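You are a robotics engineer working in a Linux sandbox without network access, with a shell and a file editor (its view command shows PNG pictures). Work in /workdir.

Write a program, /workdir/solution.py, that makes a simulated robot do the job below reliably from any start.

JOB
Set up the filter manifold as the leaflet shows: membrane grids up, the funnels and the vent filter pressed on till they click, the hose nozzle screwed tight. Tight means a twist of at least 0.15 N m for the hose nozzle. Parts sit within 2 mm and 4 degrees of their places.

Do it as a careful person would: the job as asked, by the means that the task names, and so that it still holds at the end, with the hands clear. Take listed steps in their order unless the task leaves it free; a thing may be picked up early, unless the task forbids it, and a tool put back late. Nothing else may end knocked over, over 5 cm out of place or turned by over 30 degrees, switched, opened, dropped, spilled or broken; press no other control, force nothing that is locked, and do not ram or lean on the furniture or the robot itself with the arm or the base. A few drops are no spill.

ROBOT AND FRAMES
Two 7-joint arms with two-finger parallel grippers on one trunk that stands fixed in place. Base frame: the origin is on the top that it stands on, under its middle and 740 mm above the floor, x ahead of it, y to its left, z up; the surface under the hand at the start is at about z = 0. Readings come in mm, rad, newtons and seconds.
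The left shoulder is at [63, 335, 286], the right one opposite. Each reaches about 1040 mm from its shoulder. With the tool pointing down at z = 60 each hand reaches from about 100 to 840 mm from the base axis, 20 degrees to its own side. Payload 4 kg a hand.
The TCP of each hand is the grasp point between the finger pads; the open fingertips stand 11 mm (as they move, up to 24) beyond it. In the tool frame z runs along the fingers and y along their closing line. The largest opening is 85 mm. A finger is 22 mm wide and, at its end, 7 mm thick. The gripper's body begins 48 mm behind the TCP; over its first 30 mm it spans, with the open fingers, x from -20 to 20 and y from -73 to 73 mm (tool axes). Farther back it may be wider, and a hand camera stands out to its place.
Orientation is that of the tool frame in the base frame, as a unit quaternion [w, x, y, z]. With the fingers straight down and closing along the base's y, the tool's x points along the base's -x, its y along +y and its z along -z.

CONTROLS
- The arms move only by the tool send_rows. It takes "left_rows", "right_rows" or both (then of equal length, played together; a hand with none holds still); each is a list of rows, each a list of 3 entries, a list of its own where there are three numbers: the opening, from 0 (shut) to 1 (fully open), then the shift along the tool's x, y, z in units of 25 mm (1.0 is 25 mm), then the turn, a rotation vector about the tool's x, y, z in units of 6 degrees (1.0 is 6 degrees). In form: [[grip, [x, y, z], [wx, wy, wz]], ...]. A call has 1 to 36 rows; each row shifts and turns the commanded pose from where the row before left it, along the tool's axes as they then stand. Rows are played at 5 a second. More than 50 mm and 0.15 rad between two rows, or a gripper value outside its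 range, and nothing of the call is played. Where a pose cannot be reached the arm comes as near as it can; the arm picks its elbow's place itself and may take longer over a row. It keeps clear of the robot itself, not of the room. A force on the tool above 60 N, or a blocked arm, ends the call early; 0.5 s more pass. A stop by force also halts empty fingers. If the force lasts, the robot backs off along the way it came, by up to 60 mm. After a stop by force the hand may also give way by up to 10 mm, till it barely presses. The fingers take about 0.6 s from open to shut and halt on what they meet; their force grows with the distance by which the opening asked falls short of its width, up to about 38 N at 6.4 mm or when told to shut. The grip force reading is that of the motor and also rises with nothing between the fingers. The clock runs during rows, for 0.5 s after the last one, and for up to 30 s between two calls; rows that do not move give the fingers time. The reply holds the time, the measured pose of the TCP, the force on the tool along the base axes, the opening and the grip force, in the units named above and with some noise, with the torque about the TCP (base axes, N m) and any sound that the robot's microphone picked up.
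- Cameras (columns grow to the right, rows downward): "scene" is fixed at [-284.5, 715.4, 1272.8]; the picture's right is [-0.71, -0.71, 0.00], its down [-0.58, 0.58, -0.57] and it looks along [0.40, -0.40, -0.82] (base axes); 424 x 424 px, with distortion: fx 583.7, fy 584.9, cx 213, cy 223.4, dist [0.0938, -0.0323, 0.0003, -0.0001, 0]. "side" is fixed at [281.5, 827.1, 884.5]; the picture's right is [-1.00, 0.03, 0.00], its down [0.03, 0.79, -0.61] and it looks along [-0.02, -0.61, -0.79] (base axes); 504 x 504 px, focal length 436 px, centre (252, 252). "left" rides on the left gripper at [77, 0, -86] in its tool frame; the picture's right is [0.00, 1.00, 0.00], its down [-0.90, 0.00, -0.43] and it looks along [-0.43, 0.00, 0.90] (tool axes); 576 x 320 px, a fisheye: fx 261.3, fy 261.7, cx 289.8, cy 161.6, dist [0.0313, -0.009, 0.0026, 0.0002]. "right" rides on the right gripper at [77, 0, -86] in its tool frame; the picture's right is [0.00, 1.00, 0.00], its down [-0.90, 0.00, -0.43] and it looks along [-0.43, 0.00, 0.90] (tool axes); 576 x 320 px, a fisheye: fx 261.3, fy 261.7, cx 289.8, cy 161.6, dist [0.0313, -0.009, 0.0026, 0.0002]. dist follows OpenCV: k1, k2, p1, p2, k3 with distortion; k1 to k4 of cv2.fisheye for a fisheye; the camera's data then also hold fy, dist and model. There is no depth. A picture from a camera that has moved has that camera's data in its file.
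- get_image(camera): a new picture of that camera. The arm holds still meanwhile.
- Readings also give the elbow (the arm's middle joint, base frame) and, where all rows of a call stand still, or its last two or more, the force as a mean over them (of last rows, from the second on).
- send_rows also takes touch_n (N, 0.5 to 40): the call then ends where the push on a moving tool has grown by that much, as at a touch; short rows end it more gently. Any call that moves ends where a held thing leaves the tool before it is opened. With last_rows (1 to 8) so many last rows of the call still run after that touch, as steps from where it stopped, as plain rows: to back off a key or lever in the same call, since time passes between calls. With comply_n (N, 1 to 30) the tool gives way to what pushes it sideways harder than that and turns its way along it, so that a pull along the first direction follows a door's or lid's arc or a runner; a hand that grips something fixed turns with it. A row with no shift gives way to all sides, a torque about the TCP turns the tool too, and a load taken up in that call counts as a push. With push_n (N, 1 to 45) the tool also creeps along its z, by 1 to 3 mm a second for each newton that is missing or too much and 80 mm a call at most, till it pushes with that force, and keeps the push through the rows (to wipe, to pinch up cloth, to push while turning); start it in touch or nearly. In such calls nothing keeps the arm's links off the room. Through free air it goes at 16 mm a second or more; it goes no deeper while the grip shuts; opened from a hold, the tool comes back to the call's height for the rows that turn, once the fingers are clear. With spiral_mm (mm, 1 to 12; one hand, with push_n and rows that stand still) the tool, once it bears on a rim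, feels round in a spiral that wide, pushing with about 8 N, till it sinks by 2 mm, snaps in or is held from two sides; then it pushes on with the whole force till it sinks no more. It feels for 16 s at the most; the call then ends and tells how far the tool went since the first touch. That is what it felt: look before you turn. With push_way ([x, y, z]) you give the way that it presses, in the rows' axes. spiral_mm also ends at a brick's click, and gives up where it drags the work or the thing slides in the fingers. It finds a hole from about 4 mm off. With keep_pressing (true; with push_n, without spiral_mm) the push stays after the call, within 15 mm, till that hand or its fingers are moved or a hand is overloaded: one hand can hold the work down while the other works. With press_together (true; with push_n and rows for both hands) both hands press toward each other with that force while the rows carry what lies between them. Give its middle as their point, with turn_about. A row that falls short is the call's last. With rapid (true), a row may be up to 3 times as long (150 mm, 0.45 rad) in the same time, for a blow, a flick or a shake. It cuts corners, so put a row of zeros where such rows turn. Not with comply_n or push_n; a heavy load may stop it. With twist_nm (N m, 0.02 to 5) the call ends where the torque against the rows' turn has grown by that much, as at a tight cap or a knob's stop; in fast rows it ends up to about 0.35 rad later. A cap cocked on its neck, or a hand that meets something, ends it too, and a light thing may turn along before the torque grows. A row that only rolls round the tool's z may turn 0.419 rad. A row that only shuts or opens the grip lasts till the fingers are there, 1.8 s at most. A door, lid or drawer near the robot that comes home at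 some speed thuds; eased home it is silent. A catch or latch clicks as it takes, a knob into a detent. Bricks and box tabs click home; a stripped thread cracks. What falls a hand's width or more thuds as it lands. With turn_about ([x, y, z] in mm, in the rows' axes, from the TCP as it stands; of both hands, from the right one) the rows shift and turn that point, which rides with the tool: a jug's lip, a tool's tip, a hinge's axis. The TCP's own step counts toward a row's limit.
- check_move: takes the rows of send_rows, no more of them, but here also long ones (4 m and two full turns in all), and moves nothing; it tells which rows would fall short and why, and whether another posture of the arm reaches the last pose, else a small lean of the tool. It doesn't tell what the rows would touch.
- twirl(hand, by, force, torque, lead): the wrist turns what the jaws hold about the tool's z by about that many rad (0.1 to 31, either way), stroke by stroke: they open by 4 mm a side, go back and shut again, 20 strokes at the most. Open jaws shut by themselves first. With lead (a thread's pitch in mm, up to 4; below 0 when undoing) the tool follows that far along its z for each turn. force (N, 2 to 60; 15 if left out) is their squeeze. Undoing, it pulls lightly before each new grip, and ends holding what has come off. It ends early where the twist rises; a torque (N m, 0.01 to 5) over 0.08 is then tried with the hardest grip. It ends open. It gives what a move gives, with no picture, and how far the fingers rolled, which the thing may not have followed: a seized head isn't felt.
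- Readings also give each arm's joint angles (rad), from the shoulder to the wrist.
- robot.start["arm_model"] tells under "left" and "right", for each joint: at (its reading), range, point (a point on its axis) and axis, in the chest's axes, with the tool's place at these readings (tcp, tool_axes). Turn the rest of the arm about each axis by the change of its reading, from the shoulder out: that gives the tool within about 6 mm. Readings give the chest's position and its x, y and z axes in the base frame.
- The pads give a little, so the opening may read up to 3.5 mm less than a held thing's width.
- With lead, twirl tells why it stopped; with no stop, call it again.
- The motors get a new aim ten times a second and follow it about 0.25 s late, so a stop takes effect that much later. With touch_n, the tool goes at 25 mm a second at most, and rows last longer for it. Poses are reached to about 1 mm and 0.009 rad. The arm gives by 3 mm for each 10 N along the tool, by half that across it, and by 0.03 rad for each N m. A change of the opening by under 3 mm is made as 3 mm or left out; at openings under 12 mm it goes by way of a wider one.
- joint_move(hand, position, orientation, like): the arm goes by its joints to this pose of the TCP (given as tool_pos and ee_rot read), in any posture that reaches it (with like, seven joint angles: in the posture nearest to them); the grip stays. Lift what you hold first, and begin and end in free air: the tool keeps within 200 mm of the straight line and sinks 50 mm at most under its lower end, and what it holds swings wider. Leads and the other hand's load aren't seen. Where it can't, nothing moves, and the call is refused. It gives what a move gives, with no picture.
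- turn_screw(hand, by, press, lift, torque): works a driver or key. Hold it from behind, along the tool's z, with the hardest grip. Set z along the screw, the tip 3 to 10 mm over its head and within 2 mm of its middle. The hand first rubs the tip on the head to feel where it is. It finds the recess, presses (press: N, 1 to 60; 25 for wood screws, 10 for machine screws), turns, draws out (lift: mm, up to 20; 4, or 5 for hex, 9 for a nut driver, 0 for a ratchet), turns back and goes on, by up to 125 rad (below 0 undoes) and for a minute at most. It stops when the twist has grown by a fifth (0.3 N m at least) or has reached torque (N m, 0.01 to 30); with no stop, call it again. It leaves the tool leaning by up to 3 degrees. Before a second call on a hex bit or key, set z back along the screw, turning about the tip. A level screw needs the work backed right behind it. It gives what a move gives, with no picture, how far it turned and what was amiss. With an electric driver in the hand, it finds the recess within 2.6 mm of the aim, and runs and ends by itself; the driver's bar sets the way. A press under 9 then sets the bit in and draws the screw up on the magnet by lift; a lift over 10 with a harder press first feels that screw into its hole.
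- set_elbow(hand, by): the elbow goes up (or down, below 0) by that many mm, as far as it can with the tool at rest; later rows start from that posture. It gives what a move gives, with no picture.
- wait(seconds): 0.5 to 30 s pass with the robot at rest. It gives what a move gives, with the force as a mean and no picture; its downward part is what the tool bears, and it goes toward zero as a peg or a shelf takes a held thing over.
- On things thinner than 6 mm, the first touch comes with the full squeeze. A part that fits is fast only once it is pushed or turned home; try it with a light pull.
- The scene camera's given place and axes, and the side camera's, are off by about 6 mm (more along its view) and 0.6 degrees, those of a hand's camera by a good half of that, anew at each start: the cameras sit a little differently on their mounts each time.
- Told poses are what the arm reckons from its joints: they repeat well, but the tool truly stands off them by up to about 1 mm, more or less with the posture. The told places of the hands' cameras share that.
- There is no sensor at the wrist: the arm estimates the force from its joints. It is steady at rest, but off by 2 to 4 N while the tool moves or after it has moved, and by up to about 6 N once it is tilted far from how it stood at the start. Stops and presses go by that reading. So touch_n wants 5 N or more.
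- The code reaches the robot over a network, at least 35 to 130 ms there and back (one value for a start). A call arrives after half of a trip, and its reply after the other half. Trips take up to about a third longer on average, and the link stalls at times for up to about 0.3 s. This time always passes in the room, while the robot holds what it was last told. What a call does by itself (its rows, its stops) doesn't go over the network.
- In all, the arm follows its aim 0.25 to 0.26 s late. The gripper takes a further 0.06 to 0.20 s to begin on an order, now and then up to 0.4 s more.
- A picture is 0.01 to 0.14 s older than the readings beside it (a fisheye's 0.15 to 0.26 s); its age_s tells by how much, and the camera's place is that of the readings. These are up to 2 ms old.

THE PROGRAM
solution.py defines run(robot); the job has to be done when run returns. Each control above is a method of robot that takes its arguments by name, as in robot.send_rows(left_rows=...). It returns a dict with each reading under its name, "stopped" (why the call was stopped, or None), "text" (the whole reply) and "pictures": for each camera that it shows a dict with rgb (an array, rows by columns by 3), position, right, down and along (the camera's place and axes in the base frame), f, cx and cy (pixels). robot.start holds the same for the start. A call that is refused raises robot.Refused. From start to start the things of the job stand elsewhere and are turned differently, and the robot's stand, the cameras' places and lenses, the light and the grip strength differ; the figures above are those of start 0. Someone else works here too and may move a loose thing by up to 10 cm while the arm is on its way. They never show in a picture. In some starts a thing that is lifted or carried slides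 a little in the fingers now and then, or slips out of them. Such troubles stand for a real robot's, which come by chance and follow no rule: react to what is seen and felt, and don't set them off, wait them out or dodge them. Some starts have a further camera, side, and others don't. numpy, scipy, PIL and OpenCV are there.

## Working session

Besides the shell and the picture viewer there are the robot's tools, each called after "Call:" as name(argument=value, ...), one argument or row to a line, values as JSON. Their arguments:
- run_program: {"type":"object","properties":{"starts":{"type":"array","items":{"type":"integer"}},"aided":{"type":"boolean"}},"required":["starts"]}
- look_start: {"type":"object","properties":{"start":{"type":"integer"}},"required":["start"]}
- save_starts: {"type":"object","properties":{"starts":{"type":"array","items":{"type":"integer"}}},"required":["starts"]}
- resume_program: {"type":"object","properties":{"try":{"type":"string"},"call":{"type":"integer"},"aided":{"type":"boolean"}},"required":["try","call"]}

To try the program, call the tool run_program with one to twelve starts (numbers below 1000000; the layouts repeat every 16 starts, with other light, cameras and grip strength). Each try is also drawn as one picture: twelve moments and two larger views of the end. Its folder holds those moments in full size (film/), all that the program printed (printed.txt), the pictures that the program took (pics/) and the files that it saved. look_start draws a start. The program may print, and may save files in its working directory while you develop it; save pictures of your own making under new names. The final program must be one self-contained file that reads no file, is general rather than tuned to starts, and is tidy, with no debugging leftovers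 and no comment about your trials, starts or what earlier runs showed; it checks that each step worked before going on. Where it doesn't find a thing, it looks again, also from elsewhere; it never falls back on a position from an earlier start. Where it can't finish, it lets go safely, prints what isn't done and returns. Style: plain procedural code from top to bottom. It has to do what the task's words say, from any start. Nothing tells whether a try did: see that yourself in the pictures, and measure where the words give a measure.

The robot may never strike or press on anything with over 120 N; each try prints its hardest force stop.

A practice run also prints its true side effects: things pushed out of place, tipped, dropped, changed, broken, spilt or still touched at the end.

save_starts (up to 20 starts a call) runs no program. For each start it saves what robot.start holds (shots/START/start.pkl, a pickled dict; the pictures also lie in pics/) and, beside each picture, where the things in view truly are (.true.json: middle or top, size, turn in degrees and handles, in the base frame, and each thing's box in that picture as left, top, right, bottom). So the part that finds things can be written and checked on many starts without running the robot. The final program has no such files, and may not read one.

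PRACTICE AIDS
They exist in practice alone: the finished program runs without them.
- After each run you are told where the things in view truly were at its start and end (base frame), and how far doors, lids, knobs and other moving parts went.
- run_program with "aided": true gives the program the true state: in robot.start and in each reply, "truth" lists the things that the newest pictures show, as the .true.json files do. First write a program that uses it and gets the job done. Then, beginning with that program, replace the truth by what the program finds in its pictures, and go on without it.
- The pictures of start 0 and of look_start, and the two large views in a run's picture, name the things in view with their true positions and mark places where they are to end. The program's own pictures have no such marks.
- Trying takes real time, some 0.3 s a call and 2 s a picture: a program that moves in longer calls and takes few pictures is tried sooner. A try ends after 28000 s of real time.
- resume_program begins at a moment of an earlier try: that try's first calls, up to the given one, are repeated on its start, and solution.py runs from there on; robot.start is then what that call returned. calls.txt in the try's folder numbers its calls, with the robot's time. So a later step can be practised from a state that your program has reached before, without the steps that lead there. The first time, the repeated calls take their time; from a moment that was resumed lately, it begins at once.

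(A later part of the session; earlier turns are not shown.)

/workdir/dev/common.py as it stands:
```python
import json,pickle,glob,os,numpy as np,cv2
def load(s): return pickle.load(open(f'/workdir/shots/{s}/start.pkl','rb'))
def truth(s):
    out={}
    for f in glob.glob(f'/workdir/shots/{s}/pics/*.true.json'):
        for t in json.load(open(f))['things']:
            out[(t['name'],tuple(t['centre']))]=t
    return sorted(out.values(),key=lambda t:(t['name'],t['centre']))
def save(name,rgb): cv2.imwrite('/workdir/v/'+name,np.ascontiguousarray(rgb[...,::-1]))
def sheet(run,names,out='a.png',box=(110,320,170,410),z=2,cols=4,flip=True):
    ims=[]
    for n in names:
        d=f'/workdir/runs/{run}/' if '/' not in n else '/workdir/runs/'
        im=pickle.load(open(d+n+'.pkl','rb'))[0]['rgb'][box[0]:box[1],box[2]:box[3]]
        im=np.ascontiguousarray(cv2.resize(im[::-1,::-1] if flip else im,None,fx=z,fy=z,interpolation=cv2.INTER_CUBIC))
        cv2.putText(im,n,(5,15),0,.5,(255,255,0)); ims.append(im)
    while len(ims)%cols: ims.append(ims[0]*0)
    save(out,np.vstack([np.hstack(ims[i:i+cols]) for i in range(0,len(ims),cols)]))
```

View /workdir/v/a.png

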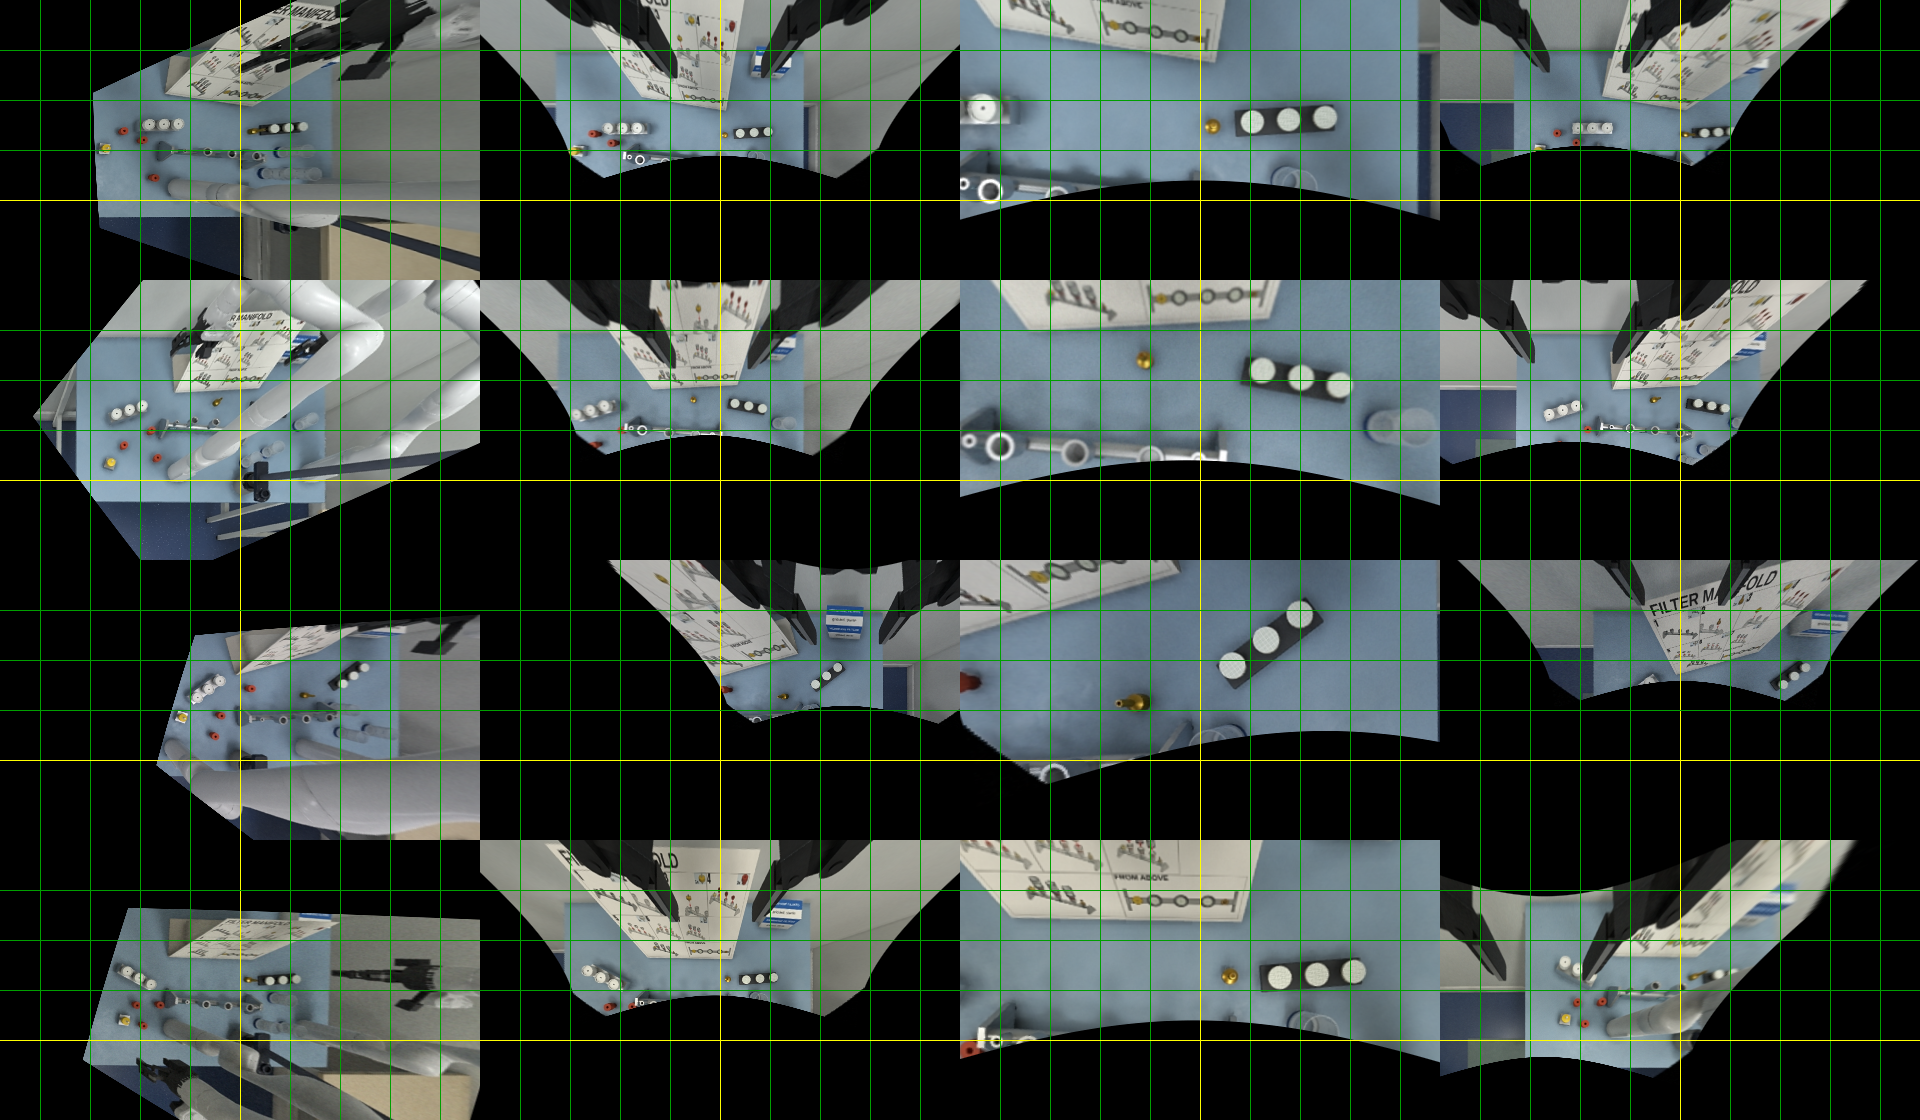

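```bash
cd /workdir/dev; python3 -c "
from common import *
sheet('007_start8',[k+'_'+s for k in ('bung','base','mem','fun') for s in ('grip','hover','in','after')],box=(90,320,180,400),z=1.9)"
```

```text
(no output)
```

View /workdir/v/a.png

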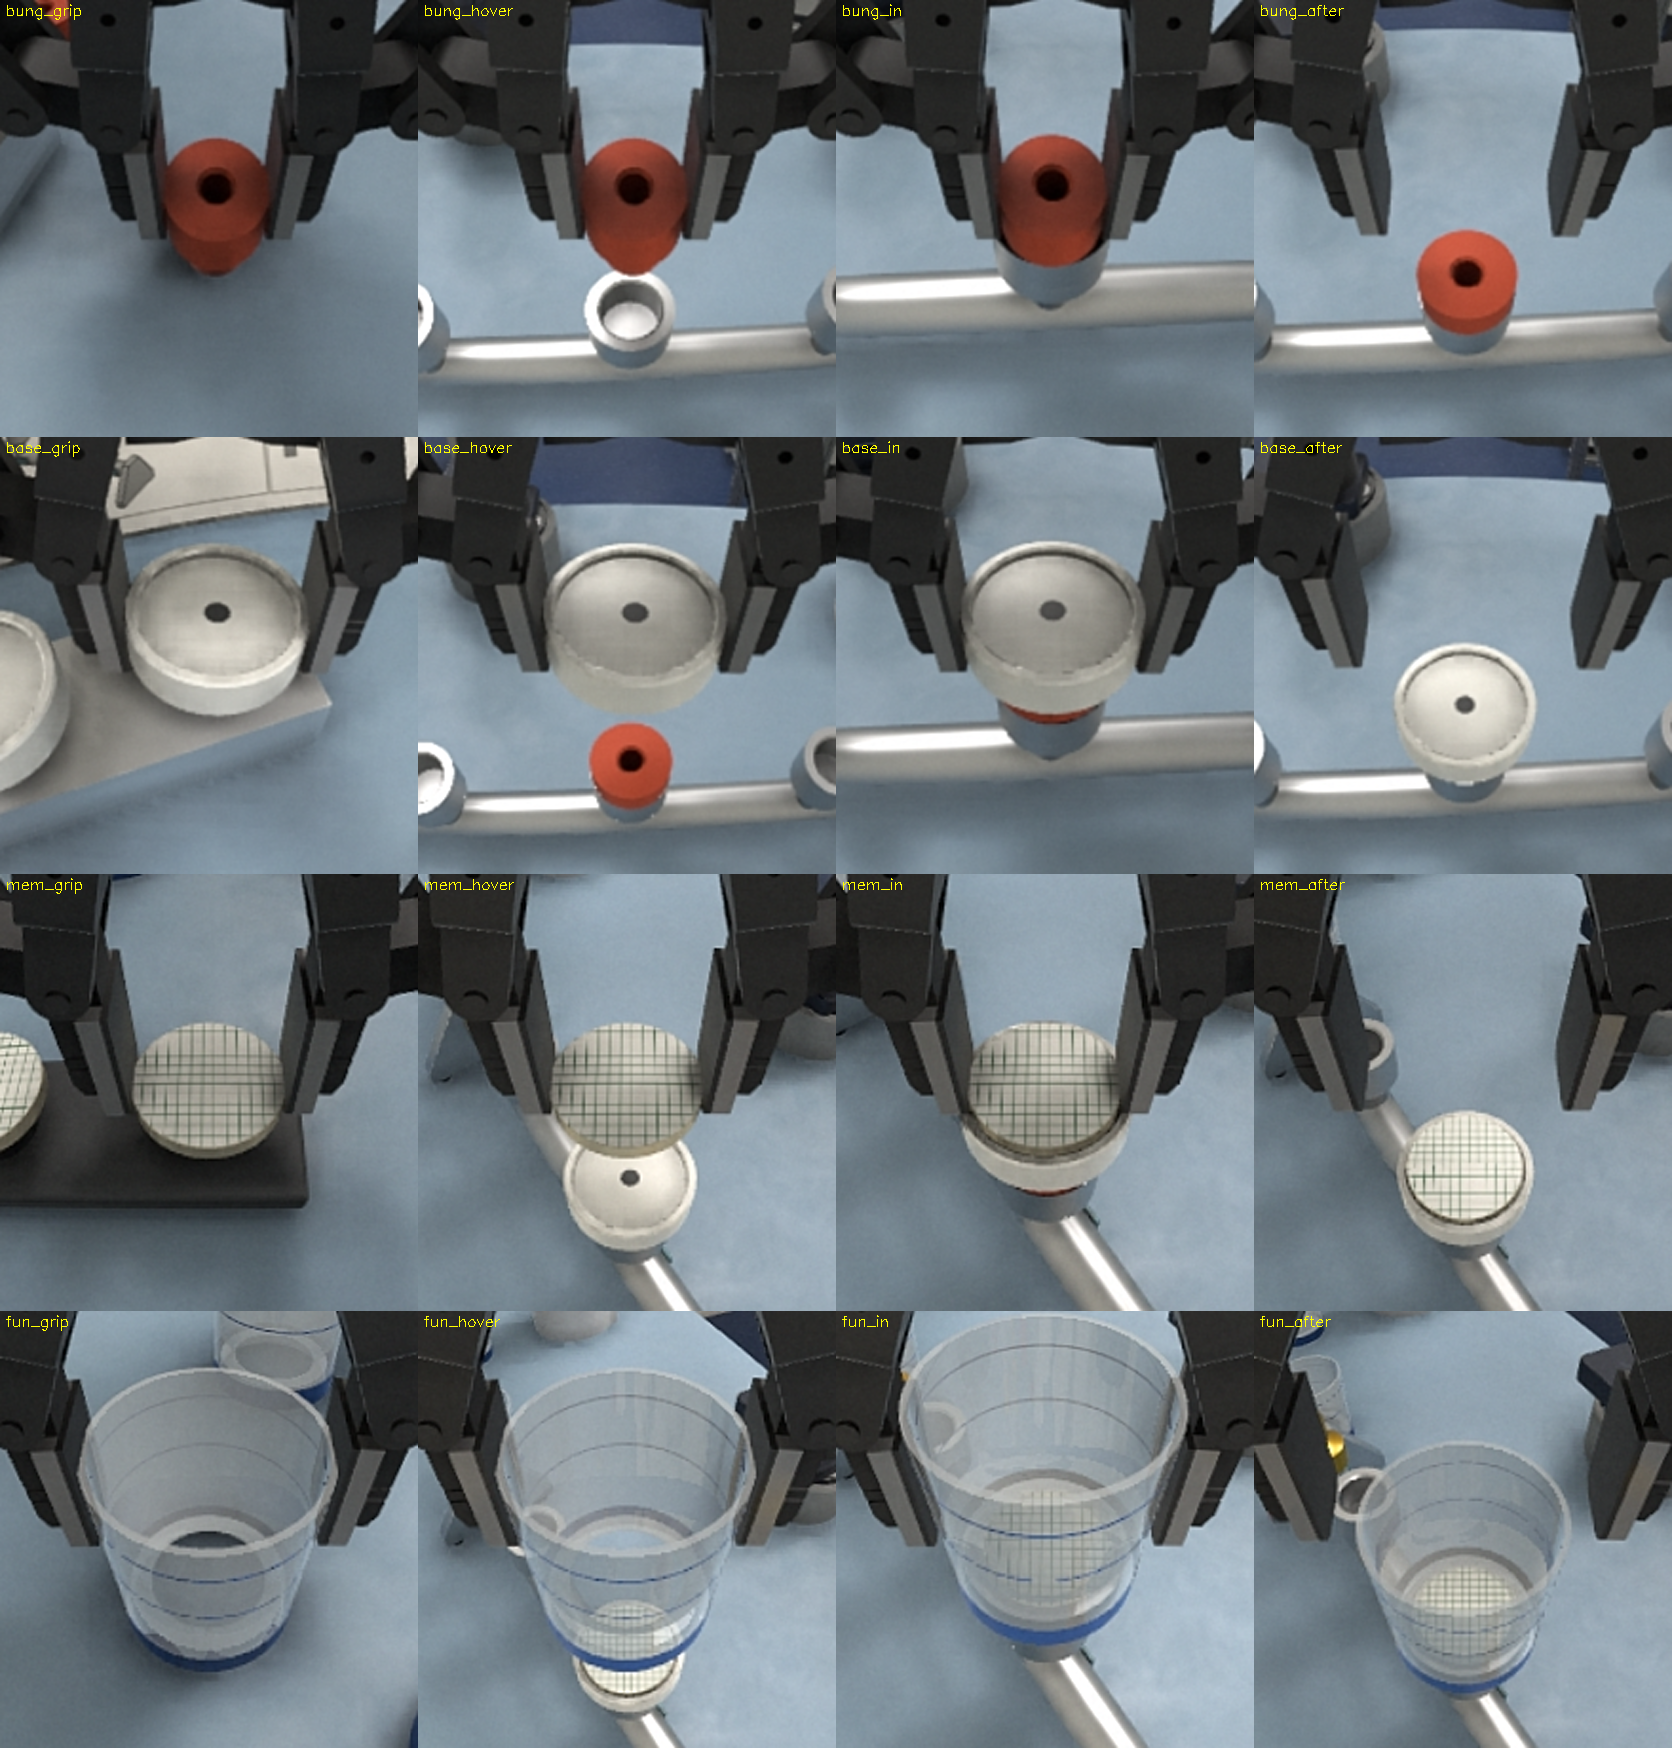

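```bash
cd /workdir; ls; ls dev runs; cat dev/common.py dev/cam0.py dev/lib1.py
```

```text
dev
pics
runs
shots
solution.py
start0
v
dev:
ba0.py
ba1.py
ba2.py
cam0.py
common.py
lib0.py
lib1.py
walls.py

runs:
002_start8
003_start8
004_start8
005_start8
006_start8
007_start8
import json,pickle,glob,os,numpy as np,cv2
def load(s): return pickle.load(open(f'/workdir/shots/{s}/start.pkl','rb'))
def truth(s):
    out={}
    for f in glob.glob(f'/workdir/shots/{s}/pics/*.true.json'):
        for t in json.load(open(f))['things']:
            out[(t['name'],tuple(t['centre']))]=t
    return sorted(out.values(),key=lambda t:(t['name'],t['centre']))
def save(name,rgb): cv2.imwrite('/workdir/v/'+name,np.ascontiguousarray(rgb[...,::-1]))
def sheet(run,names,out='a.png',box=(110,320,170,410),z=2,cols=4,flip=True):
    ims=[]
    for n in names:
        d=f'/workdir/runs/{run}/' if '/' not in n else '/workdir/runs/'
        im=pickle.load(open(d+n+'.pkl','rb'))[0]['rgb'][box[0]:box[1],box[2]:box[3]]
        im=np.ascontiguousarray(cv2.resize(im[::-1,::-1] if flip else im,None,fx=z,fy=z,interpolation=cv2.INTER_CUBIC))
        cv2.putText(im,n,(5,15),0,.5,(255,255,0)); ims.append(im)
    while len(ims)%cols: ims.append(ims[0]*0)
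    save(out,np.vstack([np.hstack(ims[i:i+cols]) for i in range(0,len(ims),cols)]))
from common import *
from scipy.spatial.transform import Rotation as Rot
from scipy.ndimage import map_coordinates, gaussian_filter
from scipy.optimize import least_squares
def camRT(p,cal=None):
    R=np.array([p['right'],p['down'],p['along']],float).T
    R=Rot.from_matrix(R).as_matrix(); t=np.array(p['position'],float)
    if cal is not None:
        t=t+R@cal[:3]; R=R@Rot.from_rotvec(np.radians(cal[3:6])).as_matrix()
    return R,t
def proj(p,P,cal=None):
    R,t=camRT(p,cal); q=(P-t)@R
    r=np.hypot(q[...,0],q[...,1])+1e-9; th=np.arctan2(r,q[...,2]); k=p['dist']; t2=th*th
    d=th*(1+t2*(k[0]+t2*(k[1]+t2*(k[2]+t2*k[3]))))/r
    return np.stack([p['f']*d*q[...,0]+p['cx'],p['fy']*d*q[...,1]+p['cy']],-1)
def circ(c,r,a): return np.stack([c[0]+r*np.cos(a),c[1]+r*np.sin(a),np.full_like(a,c[2])],-1)
def ortho(p,c,z,half,res,cal=None):
    g=np.arange(-half,half+1e-6,res); X,Y=np.meshgrid(c[0]-g,c[1]-g,indexing='ij')
    uv=proj(p,np.stack([X,Y,np.full_like(X,z)],-1),cal).astype(np.float32)
    return cv2.remap(p['rgb'],uv[...,0],uv[...,1],cv2.INTER_CUBIC)
import numpy as np, cv2, pickle, time
from scipy.spatial.transform import Rotation as Rot
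S={}
BASE={'left':np.array([60.,330]),'right':np.array([60.,-330])}
def quat2R(q): return Rot.from_quat([q[1],q[2],q[3],q[0]]).as_matrix()
def R2quat(R):
    q=Rot.from_matrix(R).as_quat(); return [float(q[3]),float(q[0]),float(q[1]),float(q[2])]
def wrap(a): return (a+180)%360-180
def ori(psi,beta=0):
    # psi: direction of the camera side; beta>0: camera side up
    return Rot.from_euler('z',psi,degrees=True).as_matrix()@np.diag([1.,-1,-1])@Rot.from_euler('y',beta,degrees=True).as_matrix()
def init(robot):
    S['robot']=robot; S['r']=robot.start; S['grip']={'left':1.0,'right':1.0}
def pose(h): return np.array(S['r'][h+'_tool_pos'],float),quat2R(S['r'][h+'_ee_rot'])
def az(h,p): d=p[:2]-BASE[h]; return np.degrees(np.arctan2(d[1],d[0]))
def split(R):
    z=R[:,2]; ax=np.cross([0,0,-1.],z); s=np.linalg.norm(ax); sw=ax/(s+1e-12)*np.arctan2(s,-z[2])
    x=Rot.from_rotvec(-sw).apply(R[:,0]); return sw,np.degrees(np.arctan2(x[1],x[0]))
def path(h,p0,R0,p1,R1,step=40,ang=7):
    s0,y0=split(R0); s1,y1=split(R1)
    dy=wrap(y1-y0)
    if abs(dy)>20 or np.linalg.norm(p1-p0)>120:
        f0=wrap(y0-az(h,p0)); q7=np.degrees(S['r'][h+'_joint angles'][6]+S['r'][h+'_joint angles'][4])*(-1 if h=='left' else 1)
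        f0=q7+wrap(f0-q7)
        dy=wrap(y1-az(h,p1))-f0+az(h,p1)-az(h,p0)
    n=max(1,int(np.ceil(max(np.linalg.norm(p1-p0)/step,(abs(dy)+np.degrees(np.linalg.norm(s1-s0)))/ang))))
    return [(p0+(p1-p0)*t,Rot.from_rotvec(s0+(s1-s0)*t).as_matrix()@ori(y0+dy*t)) for t in np.arange(1,n+1)/n]
def to_rows(p,R,ps,g):
    rows=[]
    for q,Q in ps:
        rows.append([g,(R.T@(q-p)/25).tolist(),(np.degrees(Rot.from_matrix(R.T@Q).as_rotvec())/6).tolist()]); p,R=q,Q
    return rows
def send(h,rows,**k):
    for i in range(0,len(rows),36):
        S['r']=S['robot'].send_rows(**{h+'_rows':rows[i:i+36]},**k)
        if S['r']['stopped']: break
    return S['r']
def still(h,n=1): return [[S['grip'][h],[0,0,0],[0,0,0]]]*n
def show(h,tag,p=None,R=None):
    r=S['r']; p0,R0=pose(h)
    extra=[l for l in r['text'].split('\n') if not l.startswith(('left','right','chest','time_s','stopped'))]
    e='' if p is None else f"err {np.round(p0-p,1)} {np.round(np.degrees(Rot.from_matrix(R0@R.T).as_rotvec()),2)}"
    print(tag,h[0],p0,e,'F',r[h+'_force'],'M',r[h+'_moment'],'w',r[h+'_grip_width'],r[h+'_gripper_force'],'t',r['time_s'],np.round(r[h+'_joint angles'],1),(r['stopped'] or '')[:70],extra or '')
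def move(h,p,R,step=40,n=1,quiet=False,**k):
    p0,R0=pose(h); p=np.array(p,float)
    r=send(h,to_rows(p0,R0,path(h,p0,R0,p,R,step),S['grip'][h])+still(h,n),**k)
    if not quiet: show(h,'move',p,R)
    return r
def grip(h,w):
    S['grip'][h]=w/85; send(h,still(h,1)); show(h,'grip')
def snap(h,name,cam=None):
    r=S['robot'].get_image(camera=cam or h)
    p=r['pictures'][cam or h]
    pickle.dump((p,{k:v for k,v in r.items() if k!='pictures'},{k:v for k,v in S['r'].items() if k!='pictures'}),open(name+'.pkl','wb'))
    return r
def cam_at(target,dist,psi,beta=0):
    R=ori(psi,beta)
    a=R@np.array([-0.4318,0,0.902])
    return np.array(target)-a*dist-R@np.array([77,0,-86.]),R
def fine(h,p,R,tol=0.3):
    p=np.array(p,float)
    move(h,p,R,quiet=True,step=20)
    for i in range(6):
        p0,R0=pose(h); e=p-p0; w=Rot.from_matrix(R0.T@R).as_rotvec()
        if np.linalg.norm(e[:2])<tol and np.degrees(np.linalg.norm(w))<.5: break
        send(h,[[S['grip'][h],(R0.T@e*.6/25).tolist(),(np.degrees(w)*.5/6).tolist()]])
    show(h,f'fine{i}',p,R)
def down(h,d,step=1.0,tag='down',**k):
    p,R=pose(h); n=int(np.ceil(abs(d)/step))
    send(h,[[S['grip'][h],(R.T@np.array([0,0,-d/n])/25).tolist(),[0,0,0]]]*n,**k); show(h,tag)
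def up(h,z,step=20):
    p,R=pose(h); move(h,[p[0],p[1],z],R,step=step,quiet=True)
def tr(*names):
    r=S['robot'].get_image(camera='side')
    for t in r['truth']:
        if any(n in t['name'] for n in names): print('   ',t['name'],t['centre'],t['yaw'],t['tilt'],t['foot_top_z'],{k:v for k,v in t.items() if k not in ('name','centre','size','yaw','tilt','foot_top_z','box')})
def pick(h,xy,z,psi,w,name,wg=0):
    R=ori(psi); up(h,max(pose(h)[0][2],230)); move(h,[*xy,230],R,quiet=True)
    S['grip'][h]=w/85; move(h,[*xy,z+60],R,n=2,quiet=True); snap(h,name+'_pre')
    fine(h,[*xy,z],R); grip(h,wg); snap(h,name+'_grip'); down(h,-40,5,'lift'); up(h,230); snap(h,name+'_held')

def tip(w): return np.sqrt(57.15**2-(w/2-4.9)**2)-32
def offs(R,w,low,mid):
    # TCP relative to the part's origin
    s=R[2,0]; c=-R[2,2]
    z=low+tip(w)*c+11*abs(s); d=(z-mid)/c
    return np.array([0,0,mid])-R[:,2]*d
def cycle(h,name,src,dst,psi0,psi1,beta,w,low,mid,start,depth,fmax,step=1.0,wg=0):
    R=ori(psi0,beta); p=np.array(src)+offs(R,w,low,mid)
    up(h,max(pose(h)[0][2],260)); move(h,[p[0],p[1],260],R,quiet=True)
    S['grip'][h]=min(85,w+16)/85; move(h,p+[0,0,60],R,n=2,quiet=True); snap(h,name+'_pre')
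    fine(h,p,R); grip(h,wg); snap(h,name+'_grip'); down(h,-40,5,'lift'); up(h,260); snap(h,name+'_held')
    R=ori(psi1,beta); o=offs(R,w,low,mid); p=np.array(dst)+o
    move(h,[p[0],p[1],max(260,p[2]+60)],R,quiet=True); move(h,p+[0,0,start+45],R,n=2,quiet=True); snap(h,name+'_hover'); fine(h,p+[0,0,start],R); snap(h,name+'_near')
    f0=np.array(S['r'][h+'_force'])
    for i in range(int(depth/step)):
        P,Q=pose(h); r=send(h,[[S['grip'][h],(Q.T@np.array([0,0,-step])/25).tolist(),[0,0,0]]]+still(h,1))
        extra=[l for l in r['text'].split('\n') if not l.startswith(('left','right','chest','time_s'))]
        f=np.array(r[h+'_force'])-f0
        print('     ',np.round(pose(h)[0]-o-[dst[0],dst[1],0],1),np.round(f,1),r[h+'_grip_width'],extra or '')
        if f[2]>fmax or r['stopped']: break
    snap(h,name+'_in'); down(h,-f[2]*.3,1,'relax'); grip(h,w+10); down(h,-50,5,'off'); snap(h,name+'_after')
```

```bash
cd /workdir; cat dev/ba2.py; cat solution.py | tail -80; cat shots/8/pics/000_scene.true.json | head -c 6000
```

```text
from cam0 import *
import sys
P={}
for d,tag in (('/workdir/runs/003_start8/','a'),('/workdir/runs/004_start8/','b')):
    for f in sorted(glob.glob(d+'[LR]*.pkl')): P[os.path.basename(f)[:-4]+tag]=pickle.load(open(f,'rb'))[0]
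M=np.array([236,109.]);u=np.array([-np.sin(np.radians(3)),np.cos(np.radians(3))])
prof={
'vent':([(0,70),(4,70),(4,85),(5.2,86),(8,86),(8,60),(0,60)],[4,2]),
'cup':([(0,85),(12.5,85),(12.5,100.5),(14,102),(18,102),(18,78),(0,78)],[4,2,5]),
'stud':([(0,79),(5.2,79),(5.2,68),(11,68),(11,55),(0,55)],[3,1]),
'base':([(0,48),(3,48),(21,48),(21,51),(24,51),(24,35),(0,35)],[4,1,5]),
'bung':([(0,5),(4.5,5),(4.5,29),(5.3,30),(17.5,30),(17.5,15),(12,15),(12,0),(0,0)],[4,3,5,7]),
'vf':([(0,50),(3.5,50),(3.5,35),(19,32),(19,20),(0,20)],[3,1,4]),
'noz':([(0,30),(3.3,30),(3.3,42),(5,42),(5.5,20),(14,16),(14,0),(0,0)],[5,2,3,6]),
'mem':([(0,28),(20,28),(20,22),(0,22)],[1,2]),
'fun':([(17,16),(24,16),(27,68),(28.5,68),(28,0),(25,0),(25,12),(17,12)],[3,0,2,4])}
objs=[('vent',M+166*u),('cup',M+100*u),('cup',M),('cup',M-100*u),('stud',M-165*u),('base',[361,314]),('base',[361,379]),('base',[361,249]),('bung',[361,479]),('bung',[296,379]),('vf',[247,576]),('noz',[363,-69]),('mem',[445,-204]),('mem',[423,-143]),('mem',[467,-266]),('fun',[275,-248]),('fun',[227,-154])]
MASK={}
for k in prof:
    m=np.zeros((500,200),np.uint8); cv2.fillPoly(m,[np.round(np.array(prof[k][0])*4).astype(np.int32)],1); MASK[k]=cv2.erode(m,np.ones((3,3)))
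def visible(k,c,pts,eye):
    dv=eye-pts; dv/=np.linalg.norm(dv,axis=1)[:,None]
    q=pts[:,None]+dv[:,None]*np.arange(1.2,90,.7)[None,:,None]
    r=np.hypot(q[...,0]-c[0],q[...,1]-c[1])
    return ~MASK[k][np.clip(np.round(q[...,2]*4).astype(int),0,499),np.clip(np.round(r*4).astype(int),0,199)].any(1)
keys=[(k,i) for k in prof for i in prof[k][1]]; views=list(P)
fixz={('cup',4):102,('base',4):51,('bung',4):30,('vf',1):50,('noz',3):42,('noz',6):0,('mem',1):28,('fun',3):68,('fun',4):0,('bung',7):0}
x=np.concatenate([[3,-3.5,-7,0,0,0,0],[1,-1,0,0,0,0,0]]+[np.array(o[1],float) for o in objs]+[np.array(prof[k][0][i],float) for k,i in keys]+[np.zeros(3*len(views))]); x0=x.copy()
no=len(objs); nk=len(keys)
def un(x): return x[:14].reshape(2,7),x[14:14+2*no].reshape(-1,2),x[14+2*no:14+2*no+2*nk].reshape(-1,2),x[14+2*no+2*nk:].reshape(-1,3)
RT=[camRT(P[v]) for v in views]; VR=np.array([a for a,b in RT]); VT=np.array([b for a,b in RT]); VH=np.array([v[0]=='R' for v in views],int)
p0=P[views[0]]
def pr(x,vi,oi,ki,a):
    cal,xy,rz,dv=un(x)
    W=np.stack([xy[oi,0]+rz[ki,0]*np.cos(a),xy[oi,1]+rz[ki,0]*np.sin(a),rz[ki,1]],-1)-VT[vi]-dv[vi]
    q=np.einsum('ni,nij->nj',W,VR[vi])-cal[VH[vi],:3]
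    q=np.einsum('ni,nij->nj',q,Rot.from_rotvec(np.radians(cal[:,3:6])).as_matrix()[VH[vi]])
    r=np.hypot(q[:,0],q[:,1])+1e-9; th=np.arctan2(r,q[:,2]); k=p0['dist']; t2=th*th
    d=th*(1+t2*(k[0]+t2*(k[1]+t2*(k[2]+t2*k[3]))))/r*(1+cal[VH[vi],6]/100)
    return np.stack([p0['f']*d*q[:,0]+p0['cx'],p0['fy']*d*q[:,1]+p0['cy']],-1)
IM=[cv2.GaussianBlur(P[n]['rgb'].astype(np.float32),(0,0),0.5) for n in views]
A=np.linspace(0,2*np.pi,48,endpoint=False)
S=[]
for vi,v in enumerate(views):
    for oi,(k,xy) in enumerate(objs):
        for i in prof[k][1]:
            r,z=prof[k][0][i]; pts=circ([*xy,z],r,A)
            if np.linalg.norm(pts[0]-VT[vi])>330: continue
            uv=proj(P[v],pts); ok=(uv[:,0]>60)&(uv[:,0]<516)&(uv[:,1]>8)&(uv[:,1]<195)|((abs(uv[:,0]-290)<70)&(uv[:,1]>8)&(uv[:,1]<290))
            if ok.sum()<40: continue
            ok&=visible(k,xy,pts,VT[vi])
            S+=[(vi,oi,keys.index((k,i)),a,i==prof[k][1][0]) for a in A[ok][::1 if r>8 else 3]]
S=np.array(S); print(len(S))
for rng in (4,3,2,2,1.5,1.2,1.0):
    T=S[S[:,4]>0] if rng>2.5 else S
    vi,oi,ki=T[:,:3].T.astype(int); a=T[:,3]
    uv=pr(x,vi,oi,ki,a); t=pr(x,vi,oi,ki,a+.01)-uv; n=np.stack([t[:,1],-t[:,0]],1); n/=np.linalg.norm(n,axis=1)[:,None]
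    s=np.arange(-rng-.5,rng+.51,.1); q=(uv[:,None]+n[:,None]*s[None,:,None]).astype(np.float32); val=np.zeros(q.shape[:2]+(3,))
    for j in np.unique(vi): val[vi==j]=cv2.remap(IM[j],q[vi==j][...,0],q[vi==j][...,1],cv2.INTER_CUBIC)
    g=np.linalg.norm(val[:,10:]-val[:,:-10],axis=2); j=g.argmax(1); ok=(j>0)&(j<g.shape[1]-1)&(g.max(1)>8)
    m=(uv+n*s[5:-5][j][:,None])[ok]; n=n[ok]; vi,oi,ki,a=vi[ok],oi[ok],ki[ok],a[ok]
    sg=np.concatenate([[10,10,10,1,1,1,2]*2]+[[1.5 if o[0] in('vent','stud') else .6]*2 for o in objs]+[[5,.4 if k in fixz else 5] for k in keys]+[np.full(3*len(views),.5)])
    f=lambda x:((pr(x,vi,oi,ki,a)-m)*n).sum(1)
    for it in range(2):
        r=f(x); J=np.stack([(f(x+np.eye(len(x))[i]*.01)-r)/.01 for i in range(len(x)-3*len(views)+0)],1)
        Jv=np.zeros((len(r),3*len(views)))
        for c in range(3):
            dx=np.zeros(len(x)); dx[len(x)-3*len(views)+c::3]=.01; Jv[np.arange(len(r)),3*vi+c]=(f(x+dx)-r)/.01
        J=np.hstack([J,Jv]); w=1/(1+(r/(rng/3))**2)/0.6**2
        x=x-np.linalg.solve(J.T@(J*w[:,None])+np.diag(sg**-2.),J.T@(w*r)+(x-x0)/sg**2)
cal,xy,rz,dv=un(x); print(cal.round(2),'dv',dv.std(0).round(2),abs(dv).max(0).round(2))
for o,p in zip(objs,xy): print(o[0],p.round(2),(p-o[1]).round(2),np.round((p-xy[2])@u,2))
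r=f(x)
for i,k in enumerate(keys): print(k,rz[i].round(2),(ki==i).sum(),r[ki==i].std().round(2))
    for i in range(0,len(rows),36):
        S['r']=S['robot'].send_rows(**{h+'_rows':rows[i:i+36]},**k)
        if S['r']['stopped']: break
    return S['r']
def still(h,n=1): return [[S['grip'][h],[0,0,0],[0,0,0]]]*n
def show(h,tag,p=None,R=None):
    r=S['r']; p0,R0=pose(h)
    extra=[l for l in r['text'].split('\n') if not l.startswith(('left','right','chest','time_s','stopped'))]
    e='' if p is None else f"err {np.round(p0-p,1)} {np.round(np.degrees(Rot.from_matrix(R0@R.T).as_rotvec()),2)}"
    print(tag,h[0],p0,e,'F',r[h+'_force'],'M',r[h+'_moment'],'w',r[h+'_grip_width'],r[h+'_gripper_force'],'t',r['time_s'],np.round(r[h+'_joint angles'],1),(r['stopped'] or '')[:70],extra or '')
def move(h,p,R,step=40,n=1,quiet=False,**k):
    p0,R0=pose(h); p=np.array(p,float)
    r=send(h,to_rows(p0,R0,path(h,p0,R0,p,R,step),S['grip'][h])+still(h,n),**k)
    if not quiet: show(h,'move',p,R)
    return r
def grip(h,w):
    S['grip'][h]=w/85; send(h,still(h,1)); show(h,'grip')
def snap(h,name,cam=None):
    r=S['robot'].get_image(camera=cam or h)
    p=r['pictures'][cam or h]
    pickle.dump((p,{k:v for k,v in r.items() if k!='pictures'},{k:v for k,v in S['r'].items() if k!='pictures'}),open(name+'.pkl','wb'))
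    return r
def cam_at(target,dist,psi,beta=0):
    R=ori(psi,beta)
    a=R@np.array([-0.4318,0,0.902])
    return np.array(target)-a*dist-R@np.array([77,0,-86.]),R
def fine(h,p,R,tol=0.3):
    p=np.array(p,float)
    move(h,p,R,quiet=True,step=20)
    for i in range(6):
        p0,R0=pose(h); e=p-p0; w=Rot.from_matrix(R0.T@R).as_rotvec()
        if np.linalg.norm(e[:2])<tol and np.degrees(np.linalg.norm(w))<.5: break
        send(h,[[S['grip'][h],(R0.T@e*.6/25).tolist(),(np.degrees(w)*.5/6).tolist()]])
    show(h,f'fine{i}',p,R)
def down(h,d,step=1.0,tag='down',**k):
    p,R=pose(h); n=int(np.ceil(abs(d)/step))
    send(h,[[S['grip'][h],(R.T@np.array([0,0,-d/n])/25).tolist(),[0,0,0]]]*n,**k); show(h,tag)
def up(h,z,step=20):
    p,R=pose(h); move(h,[p[0],p[1],z],R,step=step,quiet=True)
def tr(*names):
    r=S['robot'].get_image(camera='side')
    for t in r['truth']:
        if any(n in t['name'] for n in names): print('   ',t['name'],t['centre'],t['yaw'],t['tilt'],t['foot_top_z'],{k:v for k,v in t.items() if k not in ('name','centre','size','yaw','tilt','foot_top_z','box')})
def pick(h,xy,z,psi,w,name,wg=0):
    R=ori(psi); up(h,max(pose(h)[0][2],230)); move(h,[*xy,230],R,quiet=True)
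    S['grip'][h]=w/85; move(h,[*xy,z+60],R,n=2,quiet=True); snap(h,name+'_pre')
    fine(h,[*xy,z],R); grip(h,wg); snap(h,name+'_grip'); down(h,-40,5,'lift'); up(h,230); snap(h,name+'_held')

def tip(w): return np.sqrt(57.15**2-(w/2-4.9)**2)-32
def offs(R,w,low,mid):
    # TCP relative to the part's origin
    s=R[2,0]; c=-R[2,2]
    z=low+tip(w)*c+11*abs(s); d=(z-mid)/c
    return np.array([0,0,mid])-R[:,2]*d
def cycle(h,name,src,dst,psi0,psi1,beta,w,low,mid,start,depth,fmax,step=1.0,wg=0):
    R=ori(psi0,beta); p=np.array(src)+offs(R,w,low,mid)
    up(h,max(pose(h)[0][2],260)); move(h,[p[0],p[1],260],R,quiet=True)
    S['grip'][h]=min(85,w+16)/85; move(h,p+[0,0,60],R,n=2,quiet=True); snap(h,name+'_pre')
    fine(h,p,R); grip(h,wg); snap(h,name+'_grip'); down(h,-40,5,'lift'); up(h,260); snap(h,name+'_held')
    R=ori(psi1,beta); o=offs(R,w,low,mid); p=np.array(dst)+o
    move(h,[p[0],p[1],max(260,p[2]+60)],R,quiet=True); move(h,p+[0,0,start+45],R,n=2,quiet=True); snap(h,name+'_hover'); fine(h,p+[0,0,start],R); snap(h,name+'_near')
    f0=np.array(S['r'][h+'_force'])
    for i in range(int(depth/step)):
        P,Q=pose(h); r=send(h,[[S['grip'][h],(Q.T@np.array([0,0,-step])/25).tolist(),[0,0,0]]]+still(h,1))
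        extra=[l for l in r['text'].split('\n') if not l.startswith(('left','right','chest','time_s'))]
        f=np.array(r[h+'_force'])-f0
        print('     ',np.round(pose(h)[0]-o-[dst[0],dst[1],0],1),np.round(f,1),r[h+'_grip_width'],extra or '')
        if f[2]>fmax or r['stopped']: break
    snap(h,name+'_in'); down(h,-f[2]*.3,1,'relax'); grip(h,w+10); down(h,-50,5,'off'); snap(h,name+'_after')
def run(robot):
    init(robot)
    h='left'; S['grip']['right']=.5
    cycle(h,'vf',[247.3,575.9,5],[227.8,274.5,63],50,-20,-10,38,15,22,26,45,38,1.5); tr('vent f','manifold')
    C=[236.8,108.9]
    cycle(h,'bung',[362,478,0],[*C,87],20,0,0,35,17,23,18,33,25,1.5); tr('bung')
    cycle(h,'base',[361.8,248.4,5],[*C,85],160,0,0,48,29,39,36,54,25,2); tr('base')
    up(h,300); move(h,[300,450,300],ori(30))
    h='right'
    cycle(h,'mem',[422.9,-143.7,22],[*C,128],20,60,0,40,2,4,12,22,6); tr('memb')
    cycle(h,'fun',[276,-248.4,0],[*C,120],60,60,0,57,42,55,20,45,40,1.5); tr('funnel','memb','base','bung')
{"time_s": 0.0, "things": [{"name": "steel manifold", "centre": [236.0, 109.0, 51.0], "size": [416.0, 100.0, 102.0], "yaw": -87.0, "tilt": 0, "foot_top_z": [0.0, 102.0], "box": [184, 165, 240, 290]}, {"name": "rubber bung", "centre": [296.0, 379.0, 15.0], "size": [35.0, 33.0, 30.0], "yaw": -75.0, "tilt": 0, "foot_top_z": [0.0, 30.0], "box": [160, 291, 177, 311]}, {"name": "rubber bung", "centre": [174.0, 358.0, 15.0], "size": [35.0, 33.0, 30.0], "yaw": -91.0, "tilt": 0, "foot_top_z": [0.0, 30.0], "box": [219, 290, 235, 310]}, {"name": "rubber bung", "centre": [361.0, 479.0, 15.0], "size": [35.0, 33.0, 30.0], "yaw": -73.0, "tilt": 0, "foot_top_z": [0.0, 30.0], "box": [113, 326, 133, 348]}, {"name": "filter base", "centre": [361.0, 379.0, 28.0], "size": [48.0, 48.0, 46.0], "yaw":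 -90.0, "tilt": 0, "foot_top_z": [5.0, 51.0], "box": [125, 278, 150, 301]}, {"name": "filter base", "centre": [361.0, 314.0, 28.0], "size": [48.0, 48.0, 46.0], "yaw": -90.0, "tilt": 0, "foot_top_z": [5.0, 51.0], "box": [135, 258, 157, 278]}, {"name": "filter base", "centre": [361.0, 249.0, 28.0], "size": [48.0, 48.0, 46.0], "yaw": -90.0, "tilt": 0, "foot_top_z": [5.0, 51.0], "box": [143, 238, 165, 257]}, {"name": "membrane disc", "centre": [423.0, -143.0, 25.0], "size": [40.0, 40.0, 6.0], "yaw": -70.0, "tilt": 0, "foot_top_z": [22.0, 28.0], "box": [161, 158, 175, 168]}, {"name": "membrane disc", "centre": [445.0, -204.0, 25.0], "size": [40.0, 40.0, 6.0], "yaw": -70.0, "tilt": 0, "foot_top_z": [22.0, 28.0], "box": [160, 148, 172, 156]}, {"name": "membrane disc", "centre": [467.0, -266.0, 25.0], "size": [40.0, 40.0, 6.0], "yaw": -70.0, "tilt": 0, "foot_top_z": [22.0, 28.0], "box": [157, 138, 170, 146]}, {"name": "filter funnel", "centre": [227.0, -154.0, 34.0], "size": [57.0, 57.0, 68.0], "yaw": -84.0, "tilt": 0, "foot_top_z": [0.0, 68.0], "box": [222, 149, 241, 177]}, {"name": "filter funnel", "centre": [275.0, -248.0, 34.0], "size": [57.0, 57.0, 68.0], "yaw": -60.0, "tilt": 0, "foot_top_z": [0.0, 68.0], "box": [211, 133, 229, 161]}, {"name": "filter funnel", "centre": [191.0, -335.0, 34.0], "size": [57.0, 57.0, 68.0], "yaw": -100.0, "tilt": 0, "foot_top_z": [0.0, 68.0], "box": [240, 123, 258, 149]}, {"name": "vent filter", "centre": [247.0, 576.0, 28.0], "size": [38.0, 38.0, 45.0], "yaw": -92.0, "tilt": 0, "foot_top_z": [5.0, 50.0], "box": [157, 380, 180, 404]}, {"name": "hose nozzle", "centre": [363.0, -69.0, 21.0], "size": [28.0, 28.0, 42.0], "yaw": -64.0, "tilt": 0, "foot_top_z": [0.0, 42.0], "box": [177, 173, 187, 188]}, {"name": "leaflet", "centre": [541.0, 182.0, 133.0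], "size": [420.0, 193.0, 265.0], "yaw": -95.0, "tilt": 0, "foot_top_z": [0.0, 265.0], "box": [-12, 97, 157, 306]}]}
```

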